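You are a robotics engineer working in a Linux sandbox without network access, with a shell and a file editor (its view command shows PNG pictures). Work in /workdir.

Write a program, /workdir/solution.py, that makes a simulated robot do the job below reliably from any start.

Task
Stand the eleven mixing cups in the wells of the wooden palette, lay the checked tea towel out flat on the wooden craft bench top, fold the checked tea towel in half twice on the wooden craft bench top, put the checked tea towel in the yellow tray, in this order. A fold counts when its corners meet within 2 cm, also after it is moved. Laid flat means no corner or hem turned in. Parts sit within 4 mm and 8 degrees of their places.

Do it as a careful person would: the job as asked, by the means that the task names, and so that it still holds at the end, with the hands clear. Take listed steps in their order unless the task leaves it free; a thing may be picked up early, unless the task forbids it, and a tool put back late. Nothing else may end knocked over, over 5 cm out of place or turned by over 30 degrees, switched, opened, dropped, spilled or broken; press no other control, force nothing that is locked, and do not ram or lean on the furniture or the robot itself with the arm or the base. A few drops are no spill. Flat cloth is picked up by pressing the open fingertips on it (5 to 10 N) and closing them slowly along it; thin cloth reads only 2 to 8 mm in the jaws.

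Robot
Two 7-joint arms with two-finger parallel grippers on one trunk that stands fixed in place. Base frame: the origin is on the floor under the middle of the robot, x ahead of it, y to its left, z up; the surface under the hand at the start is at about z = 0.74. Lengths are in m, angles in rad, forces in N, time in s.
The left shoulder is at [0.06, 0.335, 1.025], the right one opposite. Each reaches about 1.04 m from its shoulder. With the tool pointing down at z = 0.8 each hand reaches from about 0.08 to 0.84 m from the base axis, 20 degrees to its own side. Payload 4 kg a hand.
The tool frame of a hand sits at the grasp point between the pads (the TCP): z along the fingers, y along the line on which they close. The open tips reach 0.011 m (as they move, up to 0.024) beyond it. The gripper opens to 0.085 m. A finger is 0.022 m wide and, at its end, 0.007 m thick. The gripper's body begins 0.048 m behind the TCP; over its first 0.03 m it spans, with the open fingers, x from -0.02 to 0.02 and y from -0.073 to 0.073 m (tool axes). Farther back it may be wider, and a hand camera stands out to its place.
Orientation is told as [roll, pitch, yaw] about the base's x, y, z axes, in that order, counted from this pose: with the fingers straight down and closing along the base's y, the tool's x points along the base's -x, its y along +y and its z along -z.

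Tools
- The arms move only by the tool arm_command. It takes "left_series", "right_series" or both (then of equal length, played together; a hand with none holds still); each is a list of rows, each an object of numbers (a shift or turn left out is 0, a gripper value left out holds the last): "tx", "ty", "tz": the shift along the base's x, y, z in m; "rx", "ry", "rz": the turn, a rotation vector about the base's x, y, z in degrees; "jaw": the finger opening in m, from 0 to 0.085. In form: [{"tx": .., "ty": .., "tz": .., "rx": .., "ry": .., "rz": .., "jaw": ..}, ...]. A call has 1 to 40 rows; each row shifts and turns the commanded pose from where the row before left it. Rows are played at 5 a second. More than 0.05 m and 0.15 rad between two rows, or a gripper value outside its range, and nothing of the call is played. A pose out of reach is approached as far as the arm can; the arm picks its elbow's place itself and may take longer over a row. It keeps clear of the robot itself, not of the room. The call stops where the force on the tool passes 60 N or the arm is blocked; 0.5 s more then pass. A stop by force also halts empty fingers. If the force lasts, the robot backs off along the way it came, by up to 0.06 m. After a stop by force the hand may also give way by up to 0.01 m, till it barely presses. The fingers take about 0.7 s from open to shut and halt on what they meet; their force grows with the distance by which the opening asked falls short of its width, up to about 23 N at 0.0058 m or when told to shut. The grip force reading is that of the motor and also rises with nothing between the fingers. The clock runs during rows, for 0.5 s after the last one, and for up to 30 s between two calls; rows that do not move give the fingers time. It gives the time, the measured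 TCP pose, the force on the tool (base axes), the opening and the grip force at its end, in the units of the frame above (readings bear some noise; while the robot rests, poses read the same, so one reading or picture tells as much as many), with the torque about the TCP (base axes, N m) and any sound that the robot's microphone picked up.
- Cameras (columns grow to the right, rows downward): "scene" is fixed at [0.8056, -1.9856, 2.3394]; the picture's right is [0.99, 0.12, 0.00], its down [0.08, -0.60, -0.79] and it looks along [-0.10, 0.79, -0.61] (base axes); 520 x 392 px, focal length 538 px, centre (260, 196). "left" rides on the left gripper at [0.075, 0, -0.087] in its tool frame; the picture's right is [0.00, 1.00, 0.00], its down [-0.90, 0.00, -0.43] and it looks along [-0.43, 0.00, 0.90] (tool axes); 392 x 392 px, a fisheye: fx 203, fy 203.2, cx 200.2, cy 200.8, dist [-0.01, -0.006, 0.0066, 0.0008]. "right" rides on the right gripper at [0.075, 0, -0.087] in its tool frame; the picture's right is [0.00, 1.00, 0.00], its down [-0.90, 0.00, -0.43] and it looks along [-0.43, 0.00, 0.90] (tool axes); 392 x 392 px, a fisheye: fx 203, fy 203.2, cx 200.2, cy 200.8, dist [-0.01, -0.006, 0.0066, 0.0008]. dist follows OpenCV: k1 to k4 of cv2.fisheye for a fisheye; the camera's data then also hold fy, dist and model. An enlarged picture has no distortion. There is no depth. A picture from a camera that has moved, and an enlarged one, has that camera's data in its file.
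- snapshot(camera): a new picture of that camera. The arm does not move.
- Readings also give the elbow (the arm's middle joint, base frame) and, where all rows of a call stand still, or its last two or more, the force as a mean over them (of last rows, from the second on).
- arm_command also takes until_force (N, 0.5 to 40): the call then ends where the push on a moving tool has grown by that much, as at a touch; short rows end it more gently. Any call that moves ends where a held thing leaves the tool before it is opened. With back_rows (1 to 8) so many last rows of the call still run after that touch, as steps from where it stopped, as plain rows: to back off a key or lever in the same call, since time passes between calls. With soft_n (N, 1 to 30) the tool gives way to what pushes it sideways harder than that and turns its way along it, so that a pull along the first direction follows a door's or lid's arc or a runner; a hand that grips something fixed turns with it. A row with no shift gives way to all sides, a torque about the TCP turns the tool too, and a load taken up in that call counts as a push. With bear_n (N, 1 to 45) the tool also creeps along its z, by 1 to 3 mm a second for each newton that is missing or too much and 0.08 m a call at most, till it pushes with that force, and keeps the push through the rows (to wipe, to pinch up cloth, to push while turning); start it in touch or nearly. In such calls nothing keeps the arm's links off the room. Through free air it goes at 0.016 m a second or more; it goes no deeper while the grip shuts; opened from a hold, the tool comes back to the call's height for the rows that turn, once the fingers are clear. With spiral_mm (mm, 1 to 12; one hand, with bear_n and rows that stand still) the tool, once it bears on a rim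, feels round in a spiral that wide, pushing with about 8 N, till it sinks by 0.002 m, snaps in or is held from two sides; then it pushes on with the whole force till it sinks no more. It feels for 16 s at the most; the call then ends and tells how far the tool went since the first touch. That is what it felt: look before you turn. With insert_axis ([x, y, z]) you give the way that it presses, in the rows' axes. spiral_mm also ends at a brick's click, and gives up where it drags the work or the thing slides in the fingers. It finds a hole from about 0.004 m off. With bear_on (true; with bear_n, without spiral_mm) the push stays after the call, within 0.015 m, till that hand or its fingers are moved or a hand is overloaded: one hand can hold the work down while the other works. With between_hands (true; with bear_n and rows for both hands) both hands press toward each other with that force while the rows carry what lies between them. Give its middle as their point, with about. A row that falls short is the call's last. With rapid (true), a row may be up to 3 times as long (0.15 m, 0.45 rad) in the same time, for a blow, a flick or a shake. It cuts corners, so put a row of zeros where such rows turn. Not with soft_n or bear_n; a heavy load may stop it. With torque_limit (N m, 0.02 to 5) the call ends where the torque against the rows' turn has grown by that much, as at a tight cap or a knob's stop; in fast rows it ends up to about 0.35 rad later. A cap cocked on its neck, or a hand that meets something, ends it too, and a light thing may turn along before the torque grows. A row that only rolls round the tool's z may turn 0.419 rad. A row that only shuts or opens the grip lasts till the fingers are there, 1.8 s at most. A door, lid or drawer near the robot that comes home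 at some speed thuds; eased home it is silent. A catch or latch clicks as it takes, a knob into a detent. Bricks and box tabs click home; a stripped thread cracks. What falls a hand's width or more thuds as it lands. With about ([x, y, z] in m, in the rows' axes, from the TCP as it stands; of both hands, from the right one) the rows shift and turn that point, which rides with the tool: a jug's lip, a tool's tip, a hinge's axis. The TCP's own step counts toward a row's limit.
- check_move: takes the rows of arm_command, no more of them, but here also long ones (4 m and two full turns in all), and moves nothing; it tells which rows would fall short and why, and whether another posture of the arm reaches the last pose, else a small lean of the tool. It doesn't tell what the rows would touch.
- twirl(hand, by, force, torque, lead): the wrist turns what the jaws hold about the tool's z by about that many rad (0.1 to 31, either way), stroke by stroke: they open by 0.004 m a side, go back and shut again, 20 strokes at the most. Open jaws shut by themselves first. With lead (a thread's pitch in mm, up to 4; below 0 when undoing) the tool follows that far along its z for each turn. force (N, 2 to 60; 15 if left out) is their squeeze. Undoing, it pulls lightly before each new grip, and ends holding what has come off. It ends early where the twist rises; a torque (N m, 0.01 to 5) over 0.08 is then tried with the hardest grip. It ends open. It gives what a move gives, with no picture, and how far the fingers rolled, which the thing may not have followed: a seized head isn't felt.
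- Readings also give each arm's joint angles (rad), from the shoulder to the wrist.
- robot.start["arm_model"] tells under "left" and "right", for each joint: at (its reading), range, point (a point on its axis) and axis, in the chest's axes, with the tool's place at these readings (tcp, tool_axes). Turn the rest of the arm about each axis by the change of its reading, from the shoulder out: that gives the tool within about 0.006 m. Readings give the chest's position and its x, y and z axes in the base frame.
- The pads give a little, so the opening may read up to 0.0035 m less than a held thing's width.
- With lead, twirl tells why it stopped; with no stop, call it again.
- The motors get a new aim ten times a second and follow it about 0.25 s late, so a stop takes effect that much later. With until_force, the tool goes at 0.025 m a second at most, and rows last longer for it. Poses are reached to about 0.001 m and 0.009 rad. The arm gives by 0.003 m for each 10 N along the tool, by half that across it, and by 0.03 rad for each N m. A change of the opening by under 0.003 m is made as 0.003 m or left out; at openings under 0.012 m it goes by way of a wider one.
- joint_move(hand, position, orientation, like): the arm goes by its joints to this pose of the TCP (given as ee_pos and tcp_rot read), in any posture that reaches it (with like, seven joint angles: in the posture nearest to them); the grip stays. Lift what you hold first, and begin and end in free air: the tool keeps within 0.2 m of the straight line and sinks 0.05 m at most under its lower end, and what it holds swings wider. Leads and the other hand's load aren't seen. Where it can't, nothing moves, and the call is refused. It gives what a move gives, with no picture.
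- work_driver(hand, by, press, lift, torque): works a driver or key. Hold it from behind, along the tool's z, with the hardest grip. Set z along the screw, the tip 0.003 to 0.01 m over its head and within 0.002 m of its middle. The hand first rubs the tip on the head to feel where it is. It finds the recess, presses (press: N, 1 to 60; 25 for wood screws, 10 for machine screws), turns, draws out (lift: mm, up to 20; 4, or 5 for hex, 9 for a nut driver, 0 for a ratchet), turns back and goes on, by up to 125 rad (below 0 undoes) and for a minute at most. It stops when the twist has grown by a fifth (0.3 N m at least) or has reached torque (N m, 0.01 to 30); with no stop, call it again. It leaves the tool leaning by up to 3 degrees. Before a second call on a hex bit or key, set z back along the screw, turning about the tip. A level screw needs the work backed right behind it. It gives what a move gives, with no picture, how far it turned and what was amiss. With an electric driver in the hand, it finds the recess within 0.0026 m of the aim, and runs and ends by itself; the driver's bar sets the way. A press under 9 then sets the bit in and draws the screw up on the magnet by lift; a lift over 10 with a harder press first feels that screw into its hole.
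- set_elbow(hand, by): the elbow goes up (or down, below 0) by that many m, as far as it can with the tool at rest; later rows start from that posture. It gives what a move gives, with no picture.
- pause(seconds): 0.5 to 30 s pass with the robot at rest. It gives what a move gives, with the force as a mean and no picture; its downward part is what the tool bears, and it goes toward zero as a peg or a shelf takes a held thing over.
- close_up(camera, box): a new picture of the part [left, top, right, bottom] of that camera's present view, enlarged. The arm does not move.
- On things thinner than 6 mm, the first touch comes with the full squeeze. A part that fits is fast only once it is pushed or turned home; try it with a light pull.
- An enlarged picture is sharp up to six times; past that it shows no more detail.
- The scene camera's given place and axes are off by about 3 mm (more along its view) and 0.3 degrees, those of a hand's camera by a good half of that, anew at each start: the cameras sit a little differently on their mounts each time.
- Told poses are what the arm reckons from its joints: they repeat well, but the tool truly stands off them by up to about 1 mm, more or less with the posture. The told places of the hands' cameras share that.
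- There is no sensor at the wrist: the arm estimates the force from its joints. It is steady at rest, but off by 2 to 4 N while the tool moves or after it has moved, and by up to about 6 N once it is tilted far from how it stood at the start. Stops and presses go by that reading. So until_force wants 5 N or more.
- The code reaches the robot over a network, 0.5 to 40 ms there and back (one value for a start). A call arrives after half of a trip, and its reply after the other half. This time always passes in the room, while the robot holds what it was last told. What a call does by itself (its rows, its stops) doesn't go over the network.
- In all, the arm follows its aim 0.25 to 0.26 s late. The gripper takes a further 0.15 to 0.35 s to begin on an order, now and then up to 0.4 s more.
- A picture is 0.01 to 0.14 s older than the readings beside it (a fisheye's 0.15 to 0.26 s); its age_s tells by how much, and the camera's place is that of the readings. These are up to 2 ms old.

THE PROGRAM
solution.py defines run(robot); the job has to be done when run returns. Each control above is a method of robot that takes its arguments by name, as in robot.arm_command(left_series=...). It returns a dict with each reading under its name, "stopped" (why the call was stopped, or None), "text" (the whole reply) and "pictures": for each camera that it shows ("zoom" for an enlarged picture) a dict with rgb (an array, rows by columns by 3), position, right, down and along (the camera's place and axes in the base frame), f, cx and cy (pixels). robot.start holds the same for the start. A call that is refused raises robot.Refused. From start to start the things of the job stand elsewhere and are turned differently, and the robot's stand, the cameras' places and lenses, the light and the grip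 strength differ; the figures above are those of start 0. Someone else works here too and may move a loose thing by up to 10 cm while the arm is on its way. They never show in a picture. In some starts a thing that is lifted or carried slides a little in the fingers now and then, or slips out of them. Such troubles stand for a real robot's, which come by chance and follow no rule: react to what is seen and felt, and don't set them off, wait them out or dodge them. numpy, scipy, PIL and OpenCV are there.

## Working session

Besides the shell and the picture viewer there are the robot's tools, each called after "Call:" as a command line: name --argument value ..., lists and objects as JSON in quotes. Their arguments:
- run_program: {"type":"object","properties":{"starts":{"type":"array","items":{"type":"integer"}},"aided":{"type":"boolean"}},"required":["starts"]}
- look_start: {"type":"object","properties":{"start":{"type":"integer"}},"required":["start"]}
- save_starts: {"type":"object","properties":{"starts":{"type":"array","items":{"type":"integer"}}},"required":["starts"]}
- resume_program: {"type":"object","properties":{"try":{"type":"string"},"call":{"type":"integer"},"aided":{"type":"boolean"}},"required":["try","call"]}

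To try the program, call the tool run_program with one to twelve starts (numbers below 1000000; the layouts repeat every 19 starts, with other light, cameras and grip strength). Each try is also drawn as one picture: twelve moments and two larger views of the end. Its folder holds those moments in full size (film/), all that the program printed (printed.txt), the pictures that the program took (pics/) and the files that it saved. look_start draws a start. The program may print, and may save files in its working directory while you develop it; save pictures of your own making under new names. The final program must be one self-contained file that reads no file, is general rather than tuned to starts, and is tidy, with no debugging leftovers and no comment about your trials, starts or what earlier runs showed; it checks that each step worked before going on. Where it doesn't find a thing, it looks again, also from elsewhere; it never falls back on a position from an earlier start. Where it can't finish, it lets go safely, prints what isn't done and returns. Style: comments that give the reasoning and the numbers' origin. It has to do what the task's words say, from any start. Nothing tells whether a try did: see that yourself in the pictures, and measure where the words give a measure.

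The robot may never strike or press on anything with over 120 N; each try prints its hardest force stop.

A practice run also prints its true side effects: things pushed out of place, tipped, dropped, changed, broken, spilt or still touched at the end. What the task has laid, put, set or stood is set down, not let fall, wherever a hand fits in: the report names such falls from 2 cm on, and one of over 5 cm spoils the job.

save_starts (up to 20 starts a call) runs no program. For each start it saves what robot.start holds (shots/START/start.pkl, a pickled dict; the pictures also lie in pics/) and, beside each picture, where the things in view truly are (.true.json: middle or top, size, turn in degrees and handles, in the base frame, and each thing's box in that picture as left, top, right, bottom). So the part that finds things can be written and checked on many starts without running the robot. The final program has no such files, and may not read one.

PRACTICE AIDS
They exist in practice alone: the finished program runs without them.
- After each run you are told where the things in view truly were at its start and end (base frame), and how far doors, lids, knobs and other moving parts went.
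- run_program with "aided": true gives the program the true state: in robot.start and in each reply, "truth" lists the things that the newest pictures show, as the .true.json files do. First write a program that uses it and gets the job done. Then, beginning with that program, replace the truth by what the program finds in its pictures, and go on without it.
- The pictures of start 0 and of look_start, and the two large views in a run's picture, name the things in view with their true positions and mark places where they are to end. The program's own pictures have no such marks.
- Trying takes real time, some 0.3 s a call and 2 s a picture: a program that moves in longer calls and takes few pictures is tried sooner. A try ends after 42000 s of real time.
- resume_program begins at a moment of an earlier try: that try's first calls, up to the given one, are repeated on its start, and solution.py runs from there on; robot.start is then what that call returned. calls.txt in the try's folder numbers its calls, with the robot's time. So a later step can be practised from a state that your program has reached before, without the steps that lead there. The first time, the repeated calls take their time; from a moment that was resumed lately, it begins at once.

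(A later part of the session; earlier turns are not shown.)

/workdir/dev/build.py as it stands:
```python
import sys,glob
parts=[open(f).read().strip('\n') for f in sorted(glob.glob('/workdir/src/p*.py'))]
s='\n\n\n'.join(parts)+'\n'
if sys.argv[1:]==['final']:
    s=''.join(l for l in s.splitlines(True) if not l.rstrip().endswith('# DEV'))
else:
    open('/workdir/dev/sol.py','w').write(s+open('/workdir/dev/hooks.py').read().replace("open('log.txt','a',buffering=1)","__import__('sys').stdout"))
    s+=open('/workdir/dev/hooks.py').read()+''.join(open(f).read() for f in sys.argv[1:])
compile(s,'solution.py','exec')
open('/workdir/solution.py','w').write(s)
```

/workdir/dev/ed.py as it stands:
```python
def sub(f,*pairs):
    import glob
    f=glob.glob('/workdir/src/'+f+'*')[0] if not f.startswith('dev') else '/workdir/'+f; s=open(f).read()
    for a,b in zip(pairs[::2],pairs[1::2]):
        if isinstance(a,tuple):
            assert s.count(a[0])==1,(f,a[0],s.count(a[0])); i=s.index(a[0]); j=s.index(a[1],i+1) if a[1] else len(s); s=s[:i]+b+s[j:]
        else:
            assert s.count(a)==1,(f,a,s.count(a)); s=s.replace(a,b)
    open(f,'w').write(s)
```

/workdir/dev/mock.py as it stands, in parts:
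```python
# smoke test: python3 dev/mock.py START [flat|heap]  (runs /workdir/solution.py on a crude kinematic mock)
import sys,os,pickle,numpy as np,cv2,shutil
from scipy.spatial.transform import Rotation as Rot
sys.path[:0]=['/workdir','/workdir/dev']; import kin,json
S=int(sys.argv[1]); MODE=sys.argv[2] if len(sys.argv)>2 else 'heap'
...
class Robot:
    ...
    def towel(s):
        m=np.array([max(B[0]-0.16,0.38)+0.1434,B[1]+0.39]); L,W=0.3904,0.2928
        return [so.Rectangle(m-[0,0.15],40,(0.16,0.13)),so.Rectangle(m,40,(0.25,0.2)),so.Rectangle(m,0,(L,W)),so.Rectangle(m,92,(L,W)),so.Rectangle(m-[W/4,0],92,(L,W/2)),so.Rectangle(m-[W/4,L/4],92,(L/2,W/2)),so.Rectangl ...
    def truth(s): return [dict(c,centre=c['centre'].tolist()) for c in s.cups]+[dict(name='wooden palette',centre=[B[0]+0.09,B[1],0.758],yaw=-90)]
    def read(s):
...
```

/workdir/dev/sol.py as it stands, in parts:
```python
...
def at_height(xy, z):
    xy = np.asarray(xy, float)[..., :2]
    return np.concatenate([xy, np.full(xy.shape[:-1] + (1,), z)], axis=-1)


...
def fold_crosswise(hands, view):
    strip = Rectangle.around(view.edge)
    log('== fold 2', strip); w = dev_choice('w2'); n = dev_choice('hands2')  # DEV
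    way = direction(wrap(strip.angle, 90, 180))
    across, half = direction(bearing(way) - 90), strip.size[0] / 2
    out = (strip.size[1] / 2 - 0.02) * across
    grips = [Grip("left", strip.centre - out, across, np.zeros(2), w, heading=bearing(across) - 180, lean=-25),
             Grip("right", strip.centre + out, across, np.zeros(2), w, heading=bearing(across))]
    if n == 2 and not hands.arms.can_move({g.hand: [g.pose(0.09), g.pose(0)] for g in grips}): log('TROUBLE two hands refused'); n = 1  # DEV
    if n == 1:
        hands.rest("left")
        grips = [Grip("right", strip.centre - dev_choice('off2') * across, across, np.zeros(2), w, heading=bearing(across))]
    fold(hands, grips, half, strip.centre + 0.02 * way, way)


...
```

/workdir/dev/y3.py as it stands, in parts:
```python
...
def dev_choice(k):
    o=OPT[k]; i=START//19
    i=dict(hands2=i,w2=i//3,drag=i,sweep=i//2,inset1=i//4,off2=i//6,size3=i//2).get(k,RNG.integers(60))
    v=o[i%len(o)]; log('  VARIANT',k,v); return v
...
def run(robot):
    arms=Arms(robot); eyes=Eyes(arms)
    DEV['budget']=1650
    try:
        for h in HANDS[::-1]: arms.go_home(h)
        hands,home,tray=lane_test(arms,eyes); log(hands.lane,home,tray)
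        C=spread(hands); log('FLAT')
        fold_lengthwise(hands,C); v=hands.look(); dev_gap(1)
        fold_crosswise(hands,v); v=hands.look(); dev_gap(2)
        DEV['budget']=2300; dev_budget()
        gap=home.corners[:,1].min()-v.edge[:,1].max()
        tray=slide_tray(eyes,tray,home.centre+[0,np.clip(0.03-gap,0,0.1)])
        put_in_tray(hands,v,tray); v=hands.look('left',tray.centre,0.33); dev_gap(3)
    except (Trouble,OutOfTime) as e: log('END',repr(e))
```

```bash
cd /workdir && python3 - <<'E'
import sys; sys.path.insert(0,'/workdir/dev')
from ed import sub
sub('dev/mock.py',"yaw=-90)]","yaw=-90),dict(name='tea towel',own_corners=so.at_height(s.towel().corners,0.741).round(3).tolist(),lies_open=1,top_z=0.74)]")
E
for s in 20 40 8; do N=100 python3 dev/mock.py $s flat 2>&1 | grep -v -E "green|VARIANT|TRUE|look" | tail -16; done
```

```text
[32 36s 5r] pinched [('left', array([0.5372, 0.138 ]), 0.003, array([0, 0, 0]), 0.7666415568635496), ('right', array([ 0.5497, -0.218 ]), 0.003, array([0, 0, 0]), 0.76664
[33 37s 5r]   lifted [0.003, 0.003]
[34 40s 5r]   tips [array([0.391 , 0.1329, 0.8963]), array([ 0.4034, -0.2231,  0.8963])] [0.003, 0.003]
[45 47s 8r] RESULT 1 [146. 147.]
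[45 47s 8r] == fold 2 Rectangle(centre=array([ 0.4702, -0.0399]), angle=-88.00543081760406, size=(0.3902758178710938, 0.14657283020019532))
[49 54s 8r] pinched [('left', array([ 0.4169, -0.0417]), 0.003, array([0, 0, 0]), 0.7691877586178085), ('right', array([ 0.5234, -0.038 ]), 0.003, array([0, 0, 0]), 0.766
[50 54s 8r]   lifted [0.003, 0.003]
[51 59s 8r]   tips [array([ 0.425 , -0.2667,  0.9451]), array([ 0.531 , -0.263 ,  0.9451])] [0.003, 0.003]
[62 67s 10r] RESULT 2 [146. 195. 244.]
[72 77s 11r] yellow tray Rectangle(centre=array([0.5453, 0.1388]), angle=0.0, size=(0.2715, 0.222))
[72 77s 11r] == carry Rectangle(centre=array([ 0.4702, -0.1375]), angle=-87.99041533470154, size=(0.19526577758789063, 0.14654136657714845))
[75 83s 11r] pinched [('left', array([ 0.4676, -0.0624]), 0.003, array([0, 0, 0]), 0.7642367514640186)]
[76 84s 11r]   lifted [0.003]
[78 89s 11r]   tip [0.4476 0.1388 0.9743] 0.003
[87 96s 13r] RESULT 3 [146. 195. 244.]
mock time 95.7
[32 35s 4r] pinched [('left', array([0.5172, 0.088 ]), 0.003, array([0, 0, 0]), 0.7666415568635496), ('right', array([ 0.5296, -0.268 ]), 0.003, array([0, 0, 0]), 0.76664
[33 36s 4r]   lifted [0.003, 0.003]
[34 39s 4r]   tips [array([0.401 , 0.0839, 0.8963]), array([ 0.4134, -0.2721,  0.8963])] [0.003, 0.003]
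[47 47s 6r] RESULT 1 [146. 147.]
[47 47s 6r] == fold 2 Rectangle(centre=array([ 0.4501, -0.0899]), angle=-87.97523498535156, size=(0.3905337829589844, 0.14650450134277343))
[51 55s 6r] pinched [('right', array([ 0.4501, -0.0899]), 0.003, array([0, 0, 0]), 0.7666415568635496)]
[52 56s 6r]   lifted [0.003]
[53 60s 6r]   tips [array([ 0.457 , -0.2851,  0.9453])] [0.003]
[66 70s 8r] RESULT 2 [146. 195. 244.]
[76 78s 8r] yellow tray Rectangle(centre=array([0.5188, 0.185 ]), angle=8.070232391357422, size=(0.27189236450195314, 0.22202920532226564))
[76 78s 8r] == carry Rectangle(centre=array([ 0.4502, -0.1876]), angle=-87.99745464324951, size=(0.1952513427734375, 0.1464140167236328))
[79 85s 8r] pinched [('left', array([ 0.4473, -0.105 ]), 0.003, array([0, 0, 0]), 0.7666415568635496)]
[80 86s 8r]   lifted [0.003]
[82 91s 8r]   tip [0.4221 0.1713 0.9743] 0.003
[91 98s 10r] RESULT 3 [146. 195. 244.]
mock time 97.80000000000003
[32 36s 4r] pinched [('left', array([0.5373, 0.088 ]), 0.003, array([0, 0, 0]), 0.7666415568635496), ('right', array([ 0.5496, -0.268 ]), 0.003, array([0, 0, 0]), 0.76664
[33 37s 4r]   lifted [0.003, 0.003]
[34 40s 4r]   tips [array([0.4211, 0.0839, 0.8963]), array([ 0.4334, -0.272 ,  0.8963])] [0.003, 0.003]
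[45 47s 6r] RESULT 1 [146. 147.]
[45 47s 6r] == fold 2 Rectangle(centre=array([ 0.4701, -0.0898]), angle=-88.00632607936859, size=(0.3903553161621094, 0.14648719787597655))
[49 55s 6r] pinched [('right', array([ 0.4701, -0.0898]), 0.003, array([0, 0, 0]), 0.7666415568635496)]
[50 56s 6r]   lifted [0.003]
[51 60s 6r]   tips [array([ 0.4769, -0.2849,  0.9452])] [0.003]
[62 67s 7r] RESULT 2 [146. 195. 244.]
[72 77s 8r] yellow tray Rectangle(centre=array([0.6139, 0.1037]), angle=-29.001697540283203, size=(0.2715649719238281, 0.22148429870605468))
[72 77s 8r] == carry Rectangle(centre=array([ 0.4702, -0.1875]), angle=-88.02505397796631, size=(0.19522882080078124, 0.14653358459472657))
[75 83s 8r] pinched [('left', array([ 0.4676, -0.1125]), 0.003, array([0, 0, 0]), 0.7642367514640186)]
[76 84s 8r]   lifted [0.003]
[78 90s 8r]   tip [0.5285 0.151  0.9742] 0.003
[87 96s 10r] RESULT 3 [146. 196. 244.]
mock time 96.40000000000002
```

```bash
cd /workdir && python3 - <<'E'
import sys; sys.path.insert(0,'/workdir/dev')
from ed import sub
sub('p8',"strip.centre + 0.02 * way, way)","strip.centre + dev_choice('drag') * way, way)")
sub('dev/y3.py',"DEV['budget']=1650","DEV['budget']=1800","DEV['budget']=2300","DEV['budget']=2500")
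E
python3 dev/build.py dev/y3.py && N=100 python3 dev/mock.py 61 2>&1 | grep -E "==|END|TROU|RESULT|mock|Error"
```

```text
[29 29s 4r] == unravel
[60 72s 7r] == by hem 0.21 1 [(0.04, 0.037), (0.04, 0.037)]
[75 92s 8r] == smooth 6.0 [ 0.06   -0.0188]
[87 100s 9r] == by hem 0.254 1 [(0.04, 0.049), (0.04, 0.049)]
[101 120s 11r] == fold 1
[119 139s 13r] RESULT 1 [146. 147.]
[119 139s 13r] == fold 2 Rectangle(centre=array([0.4701, 0.0102]), angle=-87.98773288726807, size=(0.39028616333007815, 0.14657711791992187))
[138 162s 15r] RESULT 2 [146. 195. 244.]
[148 171s 15r] == carry Rectangle(centre=array([ 0.4702, -0.0875]), angle=-88.01136207580566, size=(0.19519486999511718, 0.14650892639160157))
[163 190s 17r] RESULT 3 [146. 196. 244.]
mock time 190.4000000000001
```

Call:
run_program --starts '[21,39,61,81,101,123,144,165,185,205,225,245]' --aided true

```text
start 21: the program ran to its end; ended at 301 s after 199 calls; force stops 0; side effects: towel tray was pushed out of place; cup towel is still touched; picture: runs/012_start21/film.png
truly, at the start (base frame, m): mixing cup middle [0.368, -0.381, 0.764], turned -90.0 degrees; mixing cup middle [0.368, -0.447, 0.764], turned -90.0 degrees; mixing cup middle [0.336, -0.522, 0.764], turned 130.0 degrees; mixing cup middle [0.368, -0.579, 0.764], turned -90.0 degrees; mixing cup middle [0.424, -0.414, 0.764], turned -90.0 degrees; mixing cup middle [0.424, -0.48, 0.764], turned -90.0 degrees; mixing cup middle [0.424, -0.546, 0.764], turned -90.0 degrees; mixing cup middle [0.427, -0.349, 0.764], turned -12.0 degrees; mixing cup middle [0.48, -0.447, 0.764], turned -90.0 degrees; mixing cup middle [0.48, -0.513, 0.764], turned -90.0 degrees; mixing cup middle [0.474, -0.596, 0.764], turned -4.0 degrees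; checked tea towel middle [0.599, -0.192, 0.761], its own corners [[0.572, -0.221, 0.741], [0.534, -0.131, 0.776], [0.591, -0.073, 0.741], [0.679, -0.295, 0.741]], 28% lying open; wooden craft bench top top [0.695, -0.155, 0.74], turned -90.0 degrees; towel tray top [0.519, 0.185, 0.744], turned -82.0 degrees; cup board middle [0.51, -0.48, 0.748], turned -90.0 degrees; wooden palette middle [0.6, -0.48, 0.758], turned -90.0 degrees
truly, at the end (base frame, m): mixing cup middle [0.368, -0.381, 0.764], turned -90.0 degrees; mixing cup middle [0.368, -0.447, 0.764], turned -90.0 degrees; mixing cup middle [0.336, -0.522, 0.764], turned 130.0 degrees; mixing cup middle [0.368, -0.579, 0.764], turned -90.0 degrees; mixing cup middle [0.424, -0.414, 0.764], turned -90.0 degrees; mixing cup middle [0.424, -0.48, 0.764], turned -90.0 degrees; mixing cup middle [0.424, -0.546, 0.764], turned -90.0 degrees; mixing cup middle [0.427, -0.349, 0.764], turned -12.0 degrees; mixing cup middle [0.48, -0.447, 0.764], turned -90.0 degrees; mixing cup middle [0.48, -0.513, 0.764], turned -90.0 degrees; mixing cup middle [0.474, -0.596, 0.764], turned -4.0 degrees; checked tea towel middle [0.517, -0.102, 0.801], its own corners [[0.429, -0.15, 0.741], [0.428, -0.143, 0.754], [0.424, -0.061, 0.741], [0.429, -0.063, 0.741]], 16% lying open; wooden craft bench top top [0.695, -0.155, 0.74], turned -90.0 degrees; towel tray top [0.519, 0.297, 0.744], turned -82.0 degrees; wooden palette middle [0.6, -0.48, 0.758], turned -90.0 degrees; cup board middle [0.51, -0.48, 0.748], turned -90.0 degrees

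start 39: the program ran to its end; ended at 240 s after 152 calls; force stops 0; side effects: towel tray was pushed out of place; picture: runs/012_start39/film.png
truly, at the start (base frame, m): mixing cup middle [0.463, -0.306, 0.764], turned 117.0 degrees; mixing cup middle [0.418, -0.397, 0.764], turned -90.0 degrees; mixing cup middle [0.418, -0.463, 0.764], turned -90.0 degrees; mixing cup middle [0.416, -0.52, 0.764], turned 84.0 degrees; mixing cup middle [0.608, -0.579, 0.758], turned -169.0 degrees; mixing cup middle [0.474, -0.43, 0.764], turned -90.0 degrees; mixing cup middle [0.474, -0.496, 0.764], turned -90.0 degrees; mixing cup middle [0.355, -0.315, 0.756], turned -91.0 degrees; mixing cup middle [0.53, -0.397, 0.764], turned -90.0 degrees; mixing cup middle [0.53, -0.463, 0.764], turned -90.0 degrees; mixing cup middle [0.53, -0.529, 0.764], turned -90.0 degrees; checked tea towel middle [0.646, -0.134, 0.757], its own corners [[0.622, -0.179, 0.741], [0.564, -0.06, 0.741], [0.603, -0.065, 0.759], [0.772, -0.184, 0.741]], 29% lying open; wooden craft bench top top [0.745, -0.105, 0.74], turned -90.0 degrees; towel tray top [0.544, 0.139, 0.744], turned -90.0 degrees; yellow tray middle [0.544, 0.139, 0.752], turned -90.0 degrees; cup board middle [0.56, -0.43, 0.748], turned -90.0 degrees
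truly, at the end (base frame, m): mixing cup middle [0.463, -0.306, 0.764], turned 117.0 degrees; mixing cup middle [0.418, -0.397, 0.764], turned -90.0 degrees; mixing cup middle [0.418, -0.463, 0.764], turned -90.0 degrees; mixing cup middle [0.416, -0.52, 0.764], turned 84.0 degrees; mixing cup middle [0.608, -0.579, 0.758], turned -169.0 degrees; mixing cup middle [0.474, -0.43, 0.764], turned -90.0 degrees; mixing cup middle [0.474, -0.496, 0.764], turned -90.0 degrees; mixing cup middle [0.355, -0.315, 0.756], turned -91.0 degrees; mixing cup middle [0.53, -0.397, 0.764], turned -90.0 degrees; mixing cup middle [0.53, -0.463, 0.764], turned -90.0 degrees; mixing cup middle [0.53, -0.529, 0.764], turned -90.0 degrees; checked tea towel middle [0.535, -0.07, 0.752], its own corners [[0.45, -0.183, 0.748], [0.453, -0.125, 0.741], [0.519, -0.101, 0.743], [0.522, 0.075, 0.741]], 28% lying open; wooden craft bench top top [0.745, -0.105, 0.74], turned -90.0 degrees; towel tray top [0.55, 0.217, 0.744], turned -90.0 degrees; yellow tray middle [0.55, 0.217, 0.752], turned -90.0 degrees; cup board middle [0.56, -0.43, 0.748], turned -90.0 degrees

start 61: the program ran to its end; ended at 231 s after 151 calls; force stops 0; side effects: towel tray was pushed out of place; picture: runs/012_start61/film.png
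truly, at the start (base frame, m): mixing cup middle [0.355, -0.293, 0.756], turned 95.0 degrees; mixing cup middle [0.45, -0.326, 0.764], turned -92.0 degrees; mixing cup middle [0.407, -0.406, 0.764], turned 35.0 degrees; mixing cup middle [0.393, -0.484, 0.764], turned -5.0 degrees; mixing cup middle [0.472, -0.266, 0.764], turned -44.0 degrees; mixing cup middle [0.478, -0.398, 0.764], turned 11.0 degrees; mixing cup middle [0.471, -0.491, 0.764], turned 134.0 degrees; mixing cup middle [0.53, -0.281, 0.764], turned -90.0 degrees; mixing cup middle [0.53, -0.347, 0.764], turned -90.0 degrees; mixing cup middle [0.53, -0.413, 0.764], turned -90.0 degrees; mixing cup middle [0.53, -0.479, 0.764], turned -90.0 degrees; checked tea towel middle [0.58, -0.103, 0.755], its own corners [[0.546, -0.114, 0.741], [0.549, 0.009, 0.742], [0.574, -0.009, 0.766], [0.675, -0.221, 0.741]], 31% lying open; wooden craft bench top top [0.745, -0.055, 0.74], turned -90.0 degrees; towel tray top [0.562, 0.213, 0.744], turned -103.0 degrees; yellow tray middle [0.562, 0.213, 0.752], turned -103.0 degrees; cup board middle [0.56, -0.38, 0.748], turned -90.0 degrees
truly, at the end (base frame, m): mixing cup middle [0.355, -0.293, 0.756], turned 95.0 degrees; mixing cup middle [0.45, -0.326, 0.764], turned -92.0 degrees; mixing cup middle [0.407, -0.406, 0.764], turned 35.0 degrees; mixing cup middle [0.393, -0.484, 0.764], turned -5.0 degrees; mixing cup middle [0.472, -0.266, 0.764], turned -44.0 degrees; mixing cup middle [0.478, -0.398, 0.764], turned 11.0 degrees; mixing cup middle [0.471, -0.491, 0.764], turned 134.0 degrees; mixing cup middle [0.53, -0.281, 0.764], turned -90.0 degrees; mixing cup middle [0.53, -0.347, 0.764], turned -90.0 degrees; mixing cup middle [0.53, -0.413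, 0.764], turned -90.0 degrees; mixing cup middle [0.53, -0.479, 0.764], turned -90.0 degrees; checked tea towel middle [0.471, -0.006, 0.743], its own corners [[0.604, -0.209, 0.741], [0.614, 0.183, 0.748], [0.348, 0.197, 0.742], [0.349, -0.184, 0.742]], 90% lying open; wooden craft bench top top [0.745, -0.055, 0.74], turned -90.0 degrees; towel tray top [0.563, 0.405, 0.744], turned -103.0 degrees; cup board middle [0.56, -0.38, 0.748], turned -90.0 degrees; wooden palette middle [0.65, -0.38, 0.758], turned -90.0 degrees

start 81: the program ran to its end; ended at 209 s after 132 calls; force stops 0; side effects: towel tray was pushed out of place; picture: runs/012_start81/film.png
truly, at the start (base frame, m): mixing cup middle [0.368, -0.331, 0.764], turned -90.0 degrees; mixing cup middle [0.368, -0.397, 0.764], turned -90.0 degrees; mixing cup middle [0.336, -0.478, 0.764], turned -91.0 degrees; mixing cup middle [0.368, -0.529, 0.764], turned -90.0 degrees; mixing cup middle [0.422, -0.309, 0.764], turned -26.0 degrees; mixing cup middle [0.428, -0.379, 0.764], turned -16.0 degrees; mixing cup middle [0.416, -0.549, 0.764], turned 102.0 degrees; mixing cup middle [0.48, -0.331, 0.764], turned -90.0 degrees; mixing cup middle [0.48, -0.397, 0.764], turned -90.0 degrees; mixing cup middle [0.417, -0.488, 0.764], turned 96.0 degrees; mixing cup middle [0.48, -0.529, 0.764], turned -90.0 degrees; checked tea towel middle [0.54, -0.084, 0.758], its own corners [[0.523, -0.113, 0.741], [0.479, 0.004, 0.741], [0.54, 0.028, 0.741], [0.642, -0.193, 0.741]], 28% lying open; wooden craft bench top top [0.695, -0.105, 0.74], turned -90.0 degrees; towel tray top [0.502, 0.22, 0.744], turned -77.0 degrees; yellow tray middle [0.502, 0.22, 0.752], turned -77.0 degrees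; cup board middle [0.51, -0.43, 0.748], turned -90.0 degrees
truly, at the end (base frame, m): mixing cup middle [0.368, -0.331, 0.764], turned -90.0 degrees; mixing cup middle [0.368, -0.397, 0.764], turned -90.0 degrees; mixing cup middle [0.336, -0.478, 0.764], turned -91.0 degrees; mixing cup middle [0.368, -0.529, 0.764], turned -90.0 degrees; mixing cup middle [0.422, -0.309, 0.764], turned -26.0 degrees; mixing cup middle [0.428, -0.379, 0.764], turned -16.0 degrees; mixing cup middle [0.416, -0.549, 0.764], turned 102.0 degrees; mixing cup middle [0.48, -0.331, 0.764], turned -90.0 degrees; mixing cup middle [0.48, -0.397, 0.764], turned -90.0 degrees; mixing cup middle [0.417, -0.488, 0.764], turned 96.0 degrees; mixing cup middle [0.48, -0.529, 0.764], turned -90.0 degrees; checked tea towel middle [0.524, -0.062, 0.743], its own corners [[0.451, -0.258, 0.741], [0.453, 0.136, 0.741], [0.459, 0.134, 0.741], [0.462, -0.257, 0.741]], 52% lying open; wooden craft bench top top [0.695, -0.105, 0.74], turned -90.0 degrees; towel tray top [0.5, 0.355, 0.744], turned -77.0 degrees; wooden palette middle [0.6, -0.43, 0.758], turned -90.0 degrees; cup board middle [0.51, -0.43, 0.748], turned -90.0 degrees

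start 101: the program ran to its end; ended at 234 s after 159 calls; force stops 0; side effects: towel tray was pushed out of place; picture: runs/012_start101/film.png
truly, at the start (base frame, m): mixing cup middle [0.37, -0.241, 0.758], turned -164.0 degrees; mixing cup middle [0.418, -0.297, 0.764], turned -90.0 degrees; mixing cup middle [0.429, -0.344, 0.764], turned -93.0 degrees; mixing cup middle [0.418, -0.429, 0.764], turned -90.0 degrees; mixing cup middle [0.476, -0.244, 0.764], turned -93.0 degrees; mixing cup middle [0.474, -0.33, 0.764], turned -90.0 degrees; mixing cup middle [0.474, -0.396, 0.764], turned -90.0 degrees; mixing cup middle [0.459, -0.493, 0.756], turned 177.0 degrees; mixing cup middle [0.53, -0.297, 0.764], turned -90.0 degrees; mixing cup middle [0.53, -0.363, 0.764], turned -90.0 degrees; mixing cup middle [0.53, -0.429, 0.764], turned -90.0 degrees; checked tea towel middle [0.577, -0.058, 0.756], its own corners [[0.531, -0.104, 0.741], [0.517, 0.024, 0.741], [0.614, 0.053, 0.741], [0.62, -0.137, 0.741]], 29% lying open; wooden craft bench top top [0.745, -0.005, 0.74], turned -90.0 degrees; towel tray top [0.552, 0.28, 0.744], turned -86.0 degrees; cup board middle [0.56, -0.33, 0.748], turned -90.0 degrees; wooden palette middle [0.65, -0.33, 0.758], turned -90.0 degrees
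truly, at the end (base frame, m): mixing cup middle [0.37, -0.241, 0.758], turned -164.0 degrees; mixing cup middle [0.418, -0.297, 0.764], turned -90.0 degrees; mixing cup middle [0.429, -0.344, 0.764], turned -93.0 degrees; mixing cup middle [0.418, -0.429, 0.764], turned -90.0 degrees; mixing cup middle [0.476, -0.244, 0.764], turned -93.0 degrees; mixing cup middle [0.474, -0.33, 0.764], turned -90.0 degrees; mixing cup middle [0.474, -0.396, 0.764], turned -90.0 degrees; mixing cup middle [0.459, -0.493, 0.756], turned 177.0 degrees; mixing cup middle [0.53, -0.297, 0.764], turned -90.0 degrees; mixing cup middle [0.53, -0.363, 0.764], turned -90.0 degrees; mixing cup middle [0.53, -0.429, 0.764], turned -90.0 degrees; checked tea towel middle [0.493, 0.046, 0.742], its own corners [[0.635, 0.245, 0.741], [0.634, -0.14, 0.741], [0.355, -0.152, 0.741], [0.387, 0.202, 0.741]], 97% lying open; wooden craft bench top top [0.745, -0.005, 0.74], turned -90.0 degrees; towel tray top [0.552, 0.436, 0.744], turned -86.0 degrees; cup board middle [0.56, -0.33, 0.748], turned -90.0 degrees; wooden palette middle [0.65, -0.33, 0.758], turned -90.0 degrees

start 123: the program ran to its end; ended at 233 s after 155 calls; force stops 0; side effects: towel tray was pushed out of place; picture: runs/012_start123/film.png
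truly, at the start (base frame, m): mixing cup middle [0.318, -0.331, 0.764], turned -90.0 degrees; mixing cup middle [0.318, -0.397, 0.764], turned -90.0 degrees; mixing cup middle [0.255, -0.47, 0.756], turned -90.0 degrees; mixing cup middle [0.318, -0.529, 0.764], turned -90.0 degrees; mixing cup middle [0.374, -0.324, 0.764], turned 180.0 degrees; mixing cup middle [0.441, -0.506, 0.764], turned 73.0 degrees; mixing cup middle [0.374, -0.496, 0.764], turned -90.0 degrees; mixing cup middle [0.43, -0.296, 0.764], turned 91.0 degrees; mixing cup middle [0.43, -0.397, 0.764], turned -90.0 degrees; mixing cup middle [0.42, -0.45, 0.764], turned -179.0 degrees; mixing cup middle [0.389, -0.548, 0.764], turned 99.0 degrees; checked tea towel middle [0.537, -0.16, 0.757], its own corners [[0.498, -0.223, 0.741], [0.468, -0.08, 0.741], [0.525, -0.077, 0.741], [0.665, -0.236, 0.741]], 32% lying open; wooden craft bench top top [0.645, -0.105, 0.74], turned -90.0 degrees; towel tray top [0.43, 0.187, 0.744], turned -87.0 degrees; yellow tray middle [0.43, 0.187, 0.752], turned -87.0 degrees; cup board middle [0.46, -0.43, 0.748], turned -90.0 degrees
truly, at the end (base frame, m): mixing cup middle [0.318, -0.331, 0.764], turned -90.0 degrees; mixing cup middle [0.318, -0.397, 0.764], turned -90.0 degrees; mixing cup middle [0.255, -0.47, 0.756], turned -90.0 degrees; mixing cup middle [0.318, -0.529, 0.764], turned -90.0 degrees; mixing cup middle [0.374, -0.324, 0.764], turned 180.0 degrees; mixing cup middle [0.441, -0.506, 0.764], turned 73.0 degrees; mixing cup middle [0.374, -0.496, 0.764], turned -90.0 degrees; mixing cup middle [0.43, -0.296, 0.764], turned 91.0 degrees; mixing cup middle [0.43, -0.397, 0.764], turned -90.0 degrees; mixing cup middle [0.42, -0.45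, 0.764], turned -179.0 degrees; mixing cup middle [0.389, -0.548, 0.764], turned 99.0 degrees; checked tea towel middle [0.457, -0.008, 0.742], its own corners [[0.335, -0.205, 0.741], [0.38, 0.175, 0.743], [0.597, 0.19, 0.741], [0.594, -0.207, 0.745]], 89% lying open; wooden craft bench top top [0.645, -0.105, 0.74], turned -90.0 degrees; towel tray top [0.43, 0.332, 0.744], turned -87.0 degrees; cup board middle [0.46, -0.43, 0.748], turned -90.0 degrees; wooden palette middle [0.55, -0.43, 0.758], turned -90.0 degrees

start 144: the program ran to its end; ended at 227 s after 138 calls; force stops 0; side effects: towel tray was pushed out of place; picture: runs/012_start144/film.png
truly, at the start (base frame, m): mixing cup middle [0.368, -0.381, 0.764], turned -90.0 degrees; mixing cup middle [0.304, -0.443, 0.756], turned -91.0 degrees; mixing cup middle [0.372, -0.501, 0.764], turned 5.0 degrees; mixing cup middle [0.368, -0.579, 0.764], turned -90.0 degrees; mixing cup middle [0.424, -0.414, 0.764], turned -90.0 degrees; mixing cup middle [0.424, -0.48, 0.764], turned -90.0 degrees; mixing cup middle [0.424, -0.546, 0.764], turned -90.0 degrees; mixing cup middle [0.421, -0.363, 0.764], turned -1.0 degrees; mixing cup middle [0.48, -0.447, 0.764], turned -90.0 degrees; mixing cup middle [0.48, -0.513, 0.764], turned -90.0 degrees; mixing cup middle [0.48, -0.579, 0.764], turned -90.0 degrees; checked tea towel middle [0.561, -0.141, 0.757], its own corners [[0.527, -0.194, 0.745], [0.498, -0.045, 0.741], [0.529, -0.031, 0.758], [0.681, -0.23, 0.741]], 31% lying open; wooden craft bench top top [0.695, -0.155, 0.74], turned -90.0 degrees; towel tray top [0.507, 0.115, 0.744], turned -62.0 degrees; cup board middle [0.51, -0.48, 0.748], turned -90.0 degrees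; wooden palette middle [0.6, -0.48, 0.758], turned -90.0 degrees
truly, at the end (base frame, m): mixing cup middle [0.368, -0.381, 0.764], turned -90.0 degrees; mixing cup middle [0.304, -0.443, 0.756], turned -91.0 degrees; mixing cup middle [0.372, -0.501, 0.764], turned 5.0 degrees; mixing cup middle [0.368, -0.579, 0.764], turned -90.0 degrees; mixing cup middle [0.424, -0.414, 0.764], turned -90.0 degrees; mixing cup middle [0.424, -0.48, 0.764], turned -90.0 degrees; mixing cup middle [0.424, -0.546, 0.764], turned -90.0 degrees; mixing cup middle [0.421, -0.363, 0.764], turned -1.0 degrees; mixing cup middle [0.48, -0.447, 0.764], turned -90.0 degrees; mixing cup middle [0.48, -0.513, 0.764], turned -90.0 degrees; mixing cup middle [0.48, -0.579, 0.764], turned -90.0 degrees; checked tea towel middle [0.495, -0.002, 0.741], its own corners [[0.305, 0.142, 0.741], [0.677, 0.129, 0.741], [0.692, -0.149, 0.741], [0.307, -0.141, 0.742]], 99% lying open; wooden craft bench top top [0.695, -0.155, 0.74], turned -90.0 degrees; towel tray top [0.505, 0.325, 0.744], turned -62.0 degrees; cup board middle [0.51, -0.48, 0.748], turned -90.0 degrees; wooden palette middle [0.6, -0.48, 0.758], turned -90.0 degrees

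start 165: the program ran to its end; ended at 226 s after 147 calls; force stops 0; side effects: towel tray was pushed out of place; picture: runs/012_start165/film.png
truly, at the start (base frame, m): mixing cup middle [0.249, -0.314, 0.764], turned -139.0 degrees; mixing cup middle [0.268, -0.397, 0.764], turned -90.0 degrees; mixing cup middle [0.268, -0.463, 0.764], turned -90.0 degrees; mixing cup middle [0.268, -0.529, 0.764], turned -90.0 degrees; mixing cup middle [0.323, -0.343, 0.764], turned 157.0 degrees; mixing cup middle [0.324, -0.43, 0.764], turned -90.0 degrees; mixing cup middle [0.324, -0.496, 0.764], turned -90.0 degrees; mixing cup middle [0.432, -0.26, 0.756], turned -3.0 degrees; mixing cup middle [0.38, -0.397, 0.764], turned -90.0 degrees; mixing cup middle [0.379, -0.476, 0.764], turned 79.0 degrees; mixing cup middle [0.38, -0.529, 0.764], turned -90.0 degrees; checked tea towel middle [0.49, -0.087, 0.756], its own corners [[0.463, -0.129, 0.741], [0.426, -0.006, 0.741], [0.456, 0.018, 0.75], [0.61, -0.179, 0.741]], 30% lying open; wooden craft bench top top [0.595, -0.105, 0.74], turned -90.0 degrees; towel tray top [0.453, 0.175, 0.744], turned -99.0 degrees; yellow tray middle [0.453, 0.175, 0.752], turned -99.0 degrees; wooden palette middle [0.5, -0.43, 0.758], turned -90.0 degrees
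truly, at the end (base frame, m): mixing cup middle [0.249, -0.314, 0.764], turned -139.0 degrees; mixing cup middle [0.268, -0.397, 0.764], turned -90.0 degrees; mixing cup middle [0.268, -0.463, 0.764], turned -90.0 degrees; mixing cup middle [0.268, -0.529, 0.764], turned -90.0 degrees; mixing cup middle [0.323, -0.343, 0.764], turned 157.0 degrees; mixing cup middle [0.324, -0.43, 0.764], turned -90.0 degrees; mixing cup middle [0.324, -0.496, 0.764], turned -90.0 degrees; mixing cup middle [0.423, -0.271, 0.753], turned 6.0 degrees; mixing cup middle [0.38, -0.397, 0.764], turned -90.0 degrees; mixing cup middle [0.379, -0.476, 0.764], turned 79.0 degrees; mixing cup middle [0.38, -0.529, 0.764], turned -90.0 degrees; checked tea towel middle [0.655, -0.02, 0.745], its own corners [[0.681, 0.23, 0.761], [0.525, -0.09, 0.742], [0.674, -0.266, 0.763], [0.51, 0.028, 0.741]], 47% lying open; wooden craft bench top top [0.595, -0.105, 0.74], turned -90.0 degrees; towel tray top [0.453, 0.345, 0.744], turned -99.0 degrees; cup board middle [0.41, -0.43, 0.748], turned -90.0 degrees; wooden palette middle [0.5, -0.43, 0.758], turned -90.0 degrees

start 185: the program ran to its end; ended at 220 s after 144 calls; force stops 0; side effects: none; picture: runs/012_start185/film.png
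truly, at the start (base frame, m): mixing cup middle [0.308, -0.263, 0.756], turned 8.0 degrees; mixing cup middle [0.318, -0.397, 0.764], turned -90.0 degrees; mixing cup middle [0.318, -0.463, 0.764], turned -90.0 degrees; mixing cup middle [0.318, -0.529, 0.764], turned -90.0 degrees; mixing cup middle [0.375, -0.3, 0.764], turned 99.0 degrees; mixing cup middle [0.374, -0.43, 0.764], turned -90.0 degrees; mixing cup middle [0.374, -0.496, 0.764], turned -90.0 degrees; mixing cup middle [0.43, -0.331, 0.764], turned -90.0 degrees; mixing cup middle [0.43, -0.397, 0.764], turned -90.0 degrees; mixing cup middle [0.43, -0.463, 0.764], turned -90.0 degrees; mixing cup middle [0.43, -0.529, 0.764], turned -90.0 degrees; checked tea towel middle [0.496, -0.103, 0.756], its own corners [[0.459, -0.142, 0.741], [0.435, -0.01, 0.741], [0.521, -0.013, 0.751], [0.575, -0.209, 0.741]], 27% lying open; wooden craft bench top top [0.645, -0.105, 0.74], turned -90.0 degrees; towel tray top [0.401, 0.229, 0.744], turned -88.0 degrees; wooden palette middle [0.55, -0.43, 0.758], turned -90.0 degrees; cup board middle [0.46, -0.43, 0.748], turned -90.0 degrees
truly, at the end (base frame, m): mixing cup middle [0.308, -0.263, 0.756], turned 8.0 degrees; mixing cup middle [0.318, -0.397, 0.764], turned -90.0 degrees; mixing cup middle [0.318, -0.463, 0.764], turned -90.0 degrees; mixing cup middle [0.318, -0.529, 0.764], turned -90.0 degrees; mixing cup middle [0.375, -0.3, 0.764], turned 99.0 degrees; mixing cup middle [0.374, -0.43, 0.764], turned -90.0 degrees; mixing cup middle [0.374, -0.496, 0.764], turned -90.0 degrees; mixing cup middle [0.43, -0.331, 0.764], turned -90.0 degrees; mixing cup middle [0.43, -0.397, 0.764], turned -90.0 degrees; mixing cup middle [0.43, -0.463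, 0.764], turned -90.0 degrees; mixing cup middle [0.43, -0.529, 0.764], turned -90.0 degrees; checked tea towel middle [0.373, 0.206, 0.762], its own corners [[0.295, 0.205, 0.757], [0.329, 0.203, 0.745], [0.367, 0.135, 0.745], [0.246, 0.186, 0.747]], 22% lying open; wooden craft bench top top [0.645, -0.105, 0.74], turned -90.0 degrees; towel tray top [0.401, 0.227, 0.744], turned -89.0 degrees; yellow tray middle [0.401, 0.227, 0.752], turned -89.0 degrees; cup board middle [0.46, -0.43, 0.748], turned -90.0 degrees

start 205: the program ran to its end; ended at 227 s after 153 calls; force stops 0; side effects: towel tray was pushed out of place; picture: runs/012_start205/film.png
truly, at the start (base frame, m): mixing cup middle [0.586, -0.313, 0.756], turned 180.0 degrees; mixing cup middle [0.418, -0.447, 0.764], turned -90.0 degrees; mixing cup middle [0.418, -0.513, 0.764], turned -90.0 degrees; mixing cup middle [0.418, -0.579, 0.764], turned -90.0 degrees; mixing cup middle [0.494, -0.37, 0.764], turned -14.0 degrees; mixing cup middle [0.474, -0.48, 0.764], turned -90.0 degrees; mixing cup middle [0.474, -0.546, 0.764], turned -90.0 degrees; mixing cup middle [0.472, -0.61, 0.764], turned -158.0 degrees; mixing cup middle [0.53, -0.447, 0.764], turned -90.0 degrees; mixing cup middle [0.53, -0.513, 0.764], turned -90.0 degrees; mixing cup middle [0.53, -0.579, 0.764], turned -90.0 degrees; checked tea towel middle [0.652, -0.144, 0.758], its own corners [[0.628, -0.175, 0.741], [0.595, -0.044, 0.741], [0.657, -0.084, 0.742], [0.755, -0.223, 0.741]], 31% lying open; wooden craft bench top top [0.745, -0.155, 0.74], turned -90.0 degrees; towel tray top [0.582, 0.157, 0.744], turned -86.0 degrees; yellow tray middle [0.582, 0.157, 0.752], turned -86.0 degrees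; cup board middle [0.56, -0.48, 0.748], turned -90.0 degrees
truly, at the end (base frame, m): mixing cup middle [0.586, -0.313, 0.756], turned 180.0 degrees; mixing cup middle [0.418, -0.447, 0.764], turned -90.0 degrees; mixing cup middle [0.418, -0.513, 0.764], turned -90.0 degrees; mixing cup middle [0.418, -0.579, 0.764], turned -90.0 degrees; mixing cup middle [0.494, -0.37, 0.764], turned -14.0 degrees; mixing cup middle [0.474, -0.48, 0.764], turned -90.0 degrees; mixing cup middle [0.474, -0.546, 0.764], turned -90.0 degrees; mixing cup middle [0.472, -0.61, 0.764], turned -158.0 degrees; mixing cup middle [0.53, -0.447, 0.764], turned -90.0 degrees; mixing cup middle [0.53, -0.513, 0.764], turned -90.0 degrees; mixing cup middle [0.53, -0.579, 0.764], turned -90.0 degrees; checked tea towel middle [0.538, 0.008, 0.743], its own corners [[0.395, -0.186, 0.741], [0.412, 0.202, 0.741], [0.687, 0.183, 0.772], [0.685, -0.18, 0.745]], 92% lying open; wooden craft bench top top [0.745, -0.155, 0.74], turned -90.0 degrees; towel tray top [0.583, 0.286, 0.744], turned -86.0 degrees; cup board middle [0.56, -0.48, 0.748], turned -90.0 degrees; wooden palette middle [0.65, -0.48, 0.758], turned -90.0 degrees

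start 225: the program ran to its end; ended at 150 s after 91 calls; force stops 0; side effects: towel tray was pushed out of place; cup towel is still touched; picture: runs/012_start225/film.png
truly, at the start (base frame, m): mixing cup middle [0.206, -0.328, 0.756], turned -88.0 degrees; mixing cup middle [0.268, -0.397, 0.764], turned -90.0 degrees; mixing cup middle [0.247, -0.505, 0.764], turned -130.0 degrees; mixing cup middle [0.384, -0.521, 0.764], turned 14.0 degrees; mixing cup middle [0.316, -0.333, 0.764], turned 92.0 degrees; mixing cup middle [0.324, -0.43, 0.764], turned -90.0 degrees; mixing cup middle [0.324, -0.496, 0.764], turned -90.0 degrees; mixing cup middle [0.38, -0.331, 0.764], turned -90.0 degrees; mixing cup middle [0.38, -0.397, 0.764], turned -90.0 degrees; mixing cup middle [0.38, -0.463, 0.764], turned -90.0 degrees; mixing cup middle [0.322, -0.547, 0.764], turned 3.0 degrees; checked tea towel middle [0.484, -0.094, 0.758], its own corners [[0.461, -0.132, 0.741], [0.429, 0.01, 0.741], [0.45, 0.005, 0.747], [0.591, -0.184, 0.741]], 31% lying open; wooden craft bench top top [0.595, -0.105, 0.74], turned -90.0 degrees; towel tray top [0.371, 0.213, 0.744], turned -83.0 degrees; wooden palette middle [0.5, -0.43, 0.758], turned -90.0 degrees; cup board middle [0.41, -0.43, 0.748], turned -90.0 degrees
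truly, at the end (base frame, m): mixing cup middle [0.206, -0.328, 0.756], turned -88.0 degrees; mixing cup middle [0.268, -0.397, 0.764], turned -90.0 degrees; mixing cup middle [0.247, -0.505, 0.764], turned -130.0 degrees; mixing cup middle [0.384, -0.521, 0.764], turned 14.0 degrees; mixing cup middle [0.316, -0.333, 0.764], turned 92.0 degrees; mixing cup middle [0.324, -0.43, 0.764], turned -90.0 degrees; mixing cup middle [0.324, -0.496, 0.764], turned -90.0 degrees; mixing cup middle [0.38, -0.331, 0.764], turned -90.0 degrees; mixing cup middle [0.38, -0.397, 0.764], turned -90.0 degrees; mixing cup middle [0.38, -0.463, 0.764], turned -90.0 degrees; mixing cup middle [0.322, -0.547, 0.764], turned 3.0 degrees; checked tea towel middle [0.531, -0.055, 0.743], its own corners [[0.405, -0.248, 0.75], [0.399, 0.144, 0.749], [0.664, 0.138, 0.741], [0.662, -0.253, 0.741]], 89% lying open; wooden craft bench top top [0.595, -0.105, 0.74], turned -90.0 degrees; towel tray top [0.372, 0.343, 0.744], turned -83.0 degrees; wooden palette middle [0.5, -0.43, 0.758], turned -90.0 degrees; cup board middle [0.41, -0.43, 0.748], turned -90.0 degrees

start 245: the program ran to its end; ended at 200 s after 117 calls; force stops 0; side effects: towel tray was pushed out of place; picture: runs/012_start245/film.png
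truly, at the start (base frame, m): mixing cup middle [0.305, -0.213, 0.756], turned -174.0 degrees; mixing cup middle [0.366, -0.448, 0.764], turned 179.0 degrees; mixing cup middle [0.318, -0.413, 0.764], turned -90.0 degrees; mixing cup middle [0.306, -0.469, 0.764], turned 138.0 degrees; mixing cup middle [0.374, -0.314, 0.764], turned -90.0 degrees; mixing cup middle [0.374, -0.38, 0.764], turned -90.0 degrees; mixing cup middle [0.377, -0.498, 0.764], turned 10.0 degrees; mixing cup middle [0.435, -0.251, 0.764], turned 22.0 degrees; mixing cup middle [0.43, -0.347, 0.764], turned -90.0 degrees; mixing cup middle [0.43, -0.413, 0.764], turned -90.0 degrees; mixing cup middle [0.43, -0.479, 0.764], turned -90.0 degrees; checked tea towel middle [0.531, -0.104, 0.755], its own corners [[0.502, -0.133, 0.741], [0.483, 0.001, 0.744], [0.55, -0.014, 0.741], [0.609, -0.189, 0.741]], 35% lying open; wooden craft bench top top [0.645, -0.055, 0.74], turned -90.0 degrees; towel tray top [0.481, 0.239, 0.744], turned -60.0 degrees; wooden palette middle [0.55, -0.38, 0.758], turned -90.0 degrees; cup board middle [0.46, -0.38, 0.748], turned -90.0 degrees
truly, at the end (base frame, m): mixing cup middle [0.305, -0.213, 0.756], turned -174.0 degrees; mixing cup middle [0.366, -0.448, 0.764], turned 179.0 degrees; mixing cup middle [0.318, -0.413, 0.764], turned -90.0 degrees; mixing cup middle [0.306, -0.469, 0.764], turned 138.0 degrees; mixing cup middle [0.374, -0.314, 0.764], turned -90.0 degrees; mixing cup middle [0.374, -0.38, 0.764], turned -90.0 degrees; mixing cup middle [0.377, -0.498, 0.764], turned 10.0 degrees; mixing cup middle [0.435, -0.251, 0.764], turned 22.0 degrees; mixing cup middle [0.43, -0.347, 0.764], turned -90.0 degrees; mixing cup middle [0.43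, -0.413, 0.764], turned -90.0 degrees; mixing cup middle [0.43, -0.479, 0.764], turned -90.0 degrees; checked tea towel middle [0.555, -0.005, 0.742], its own corners [[0.749, -0.153, 0.741], [0.364, -0.118, 0.741], [0.357, 0.138, 0.741], [0.727, 0.119, 0.753]], 94% lying open; wooden craft bench top top [0.645, -0.055, 0.74], turned -90.0 degrees; towel tray top [0.481, 0.431, 0.744], turned -60.0 degrees; cup board middle [0.46, -0.38, 0.748], turned -90.0 degrees; wooden palette middle [0.55, -0.38, 0.758], turned -90.0 degrees
```

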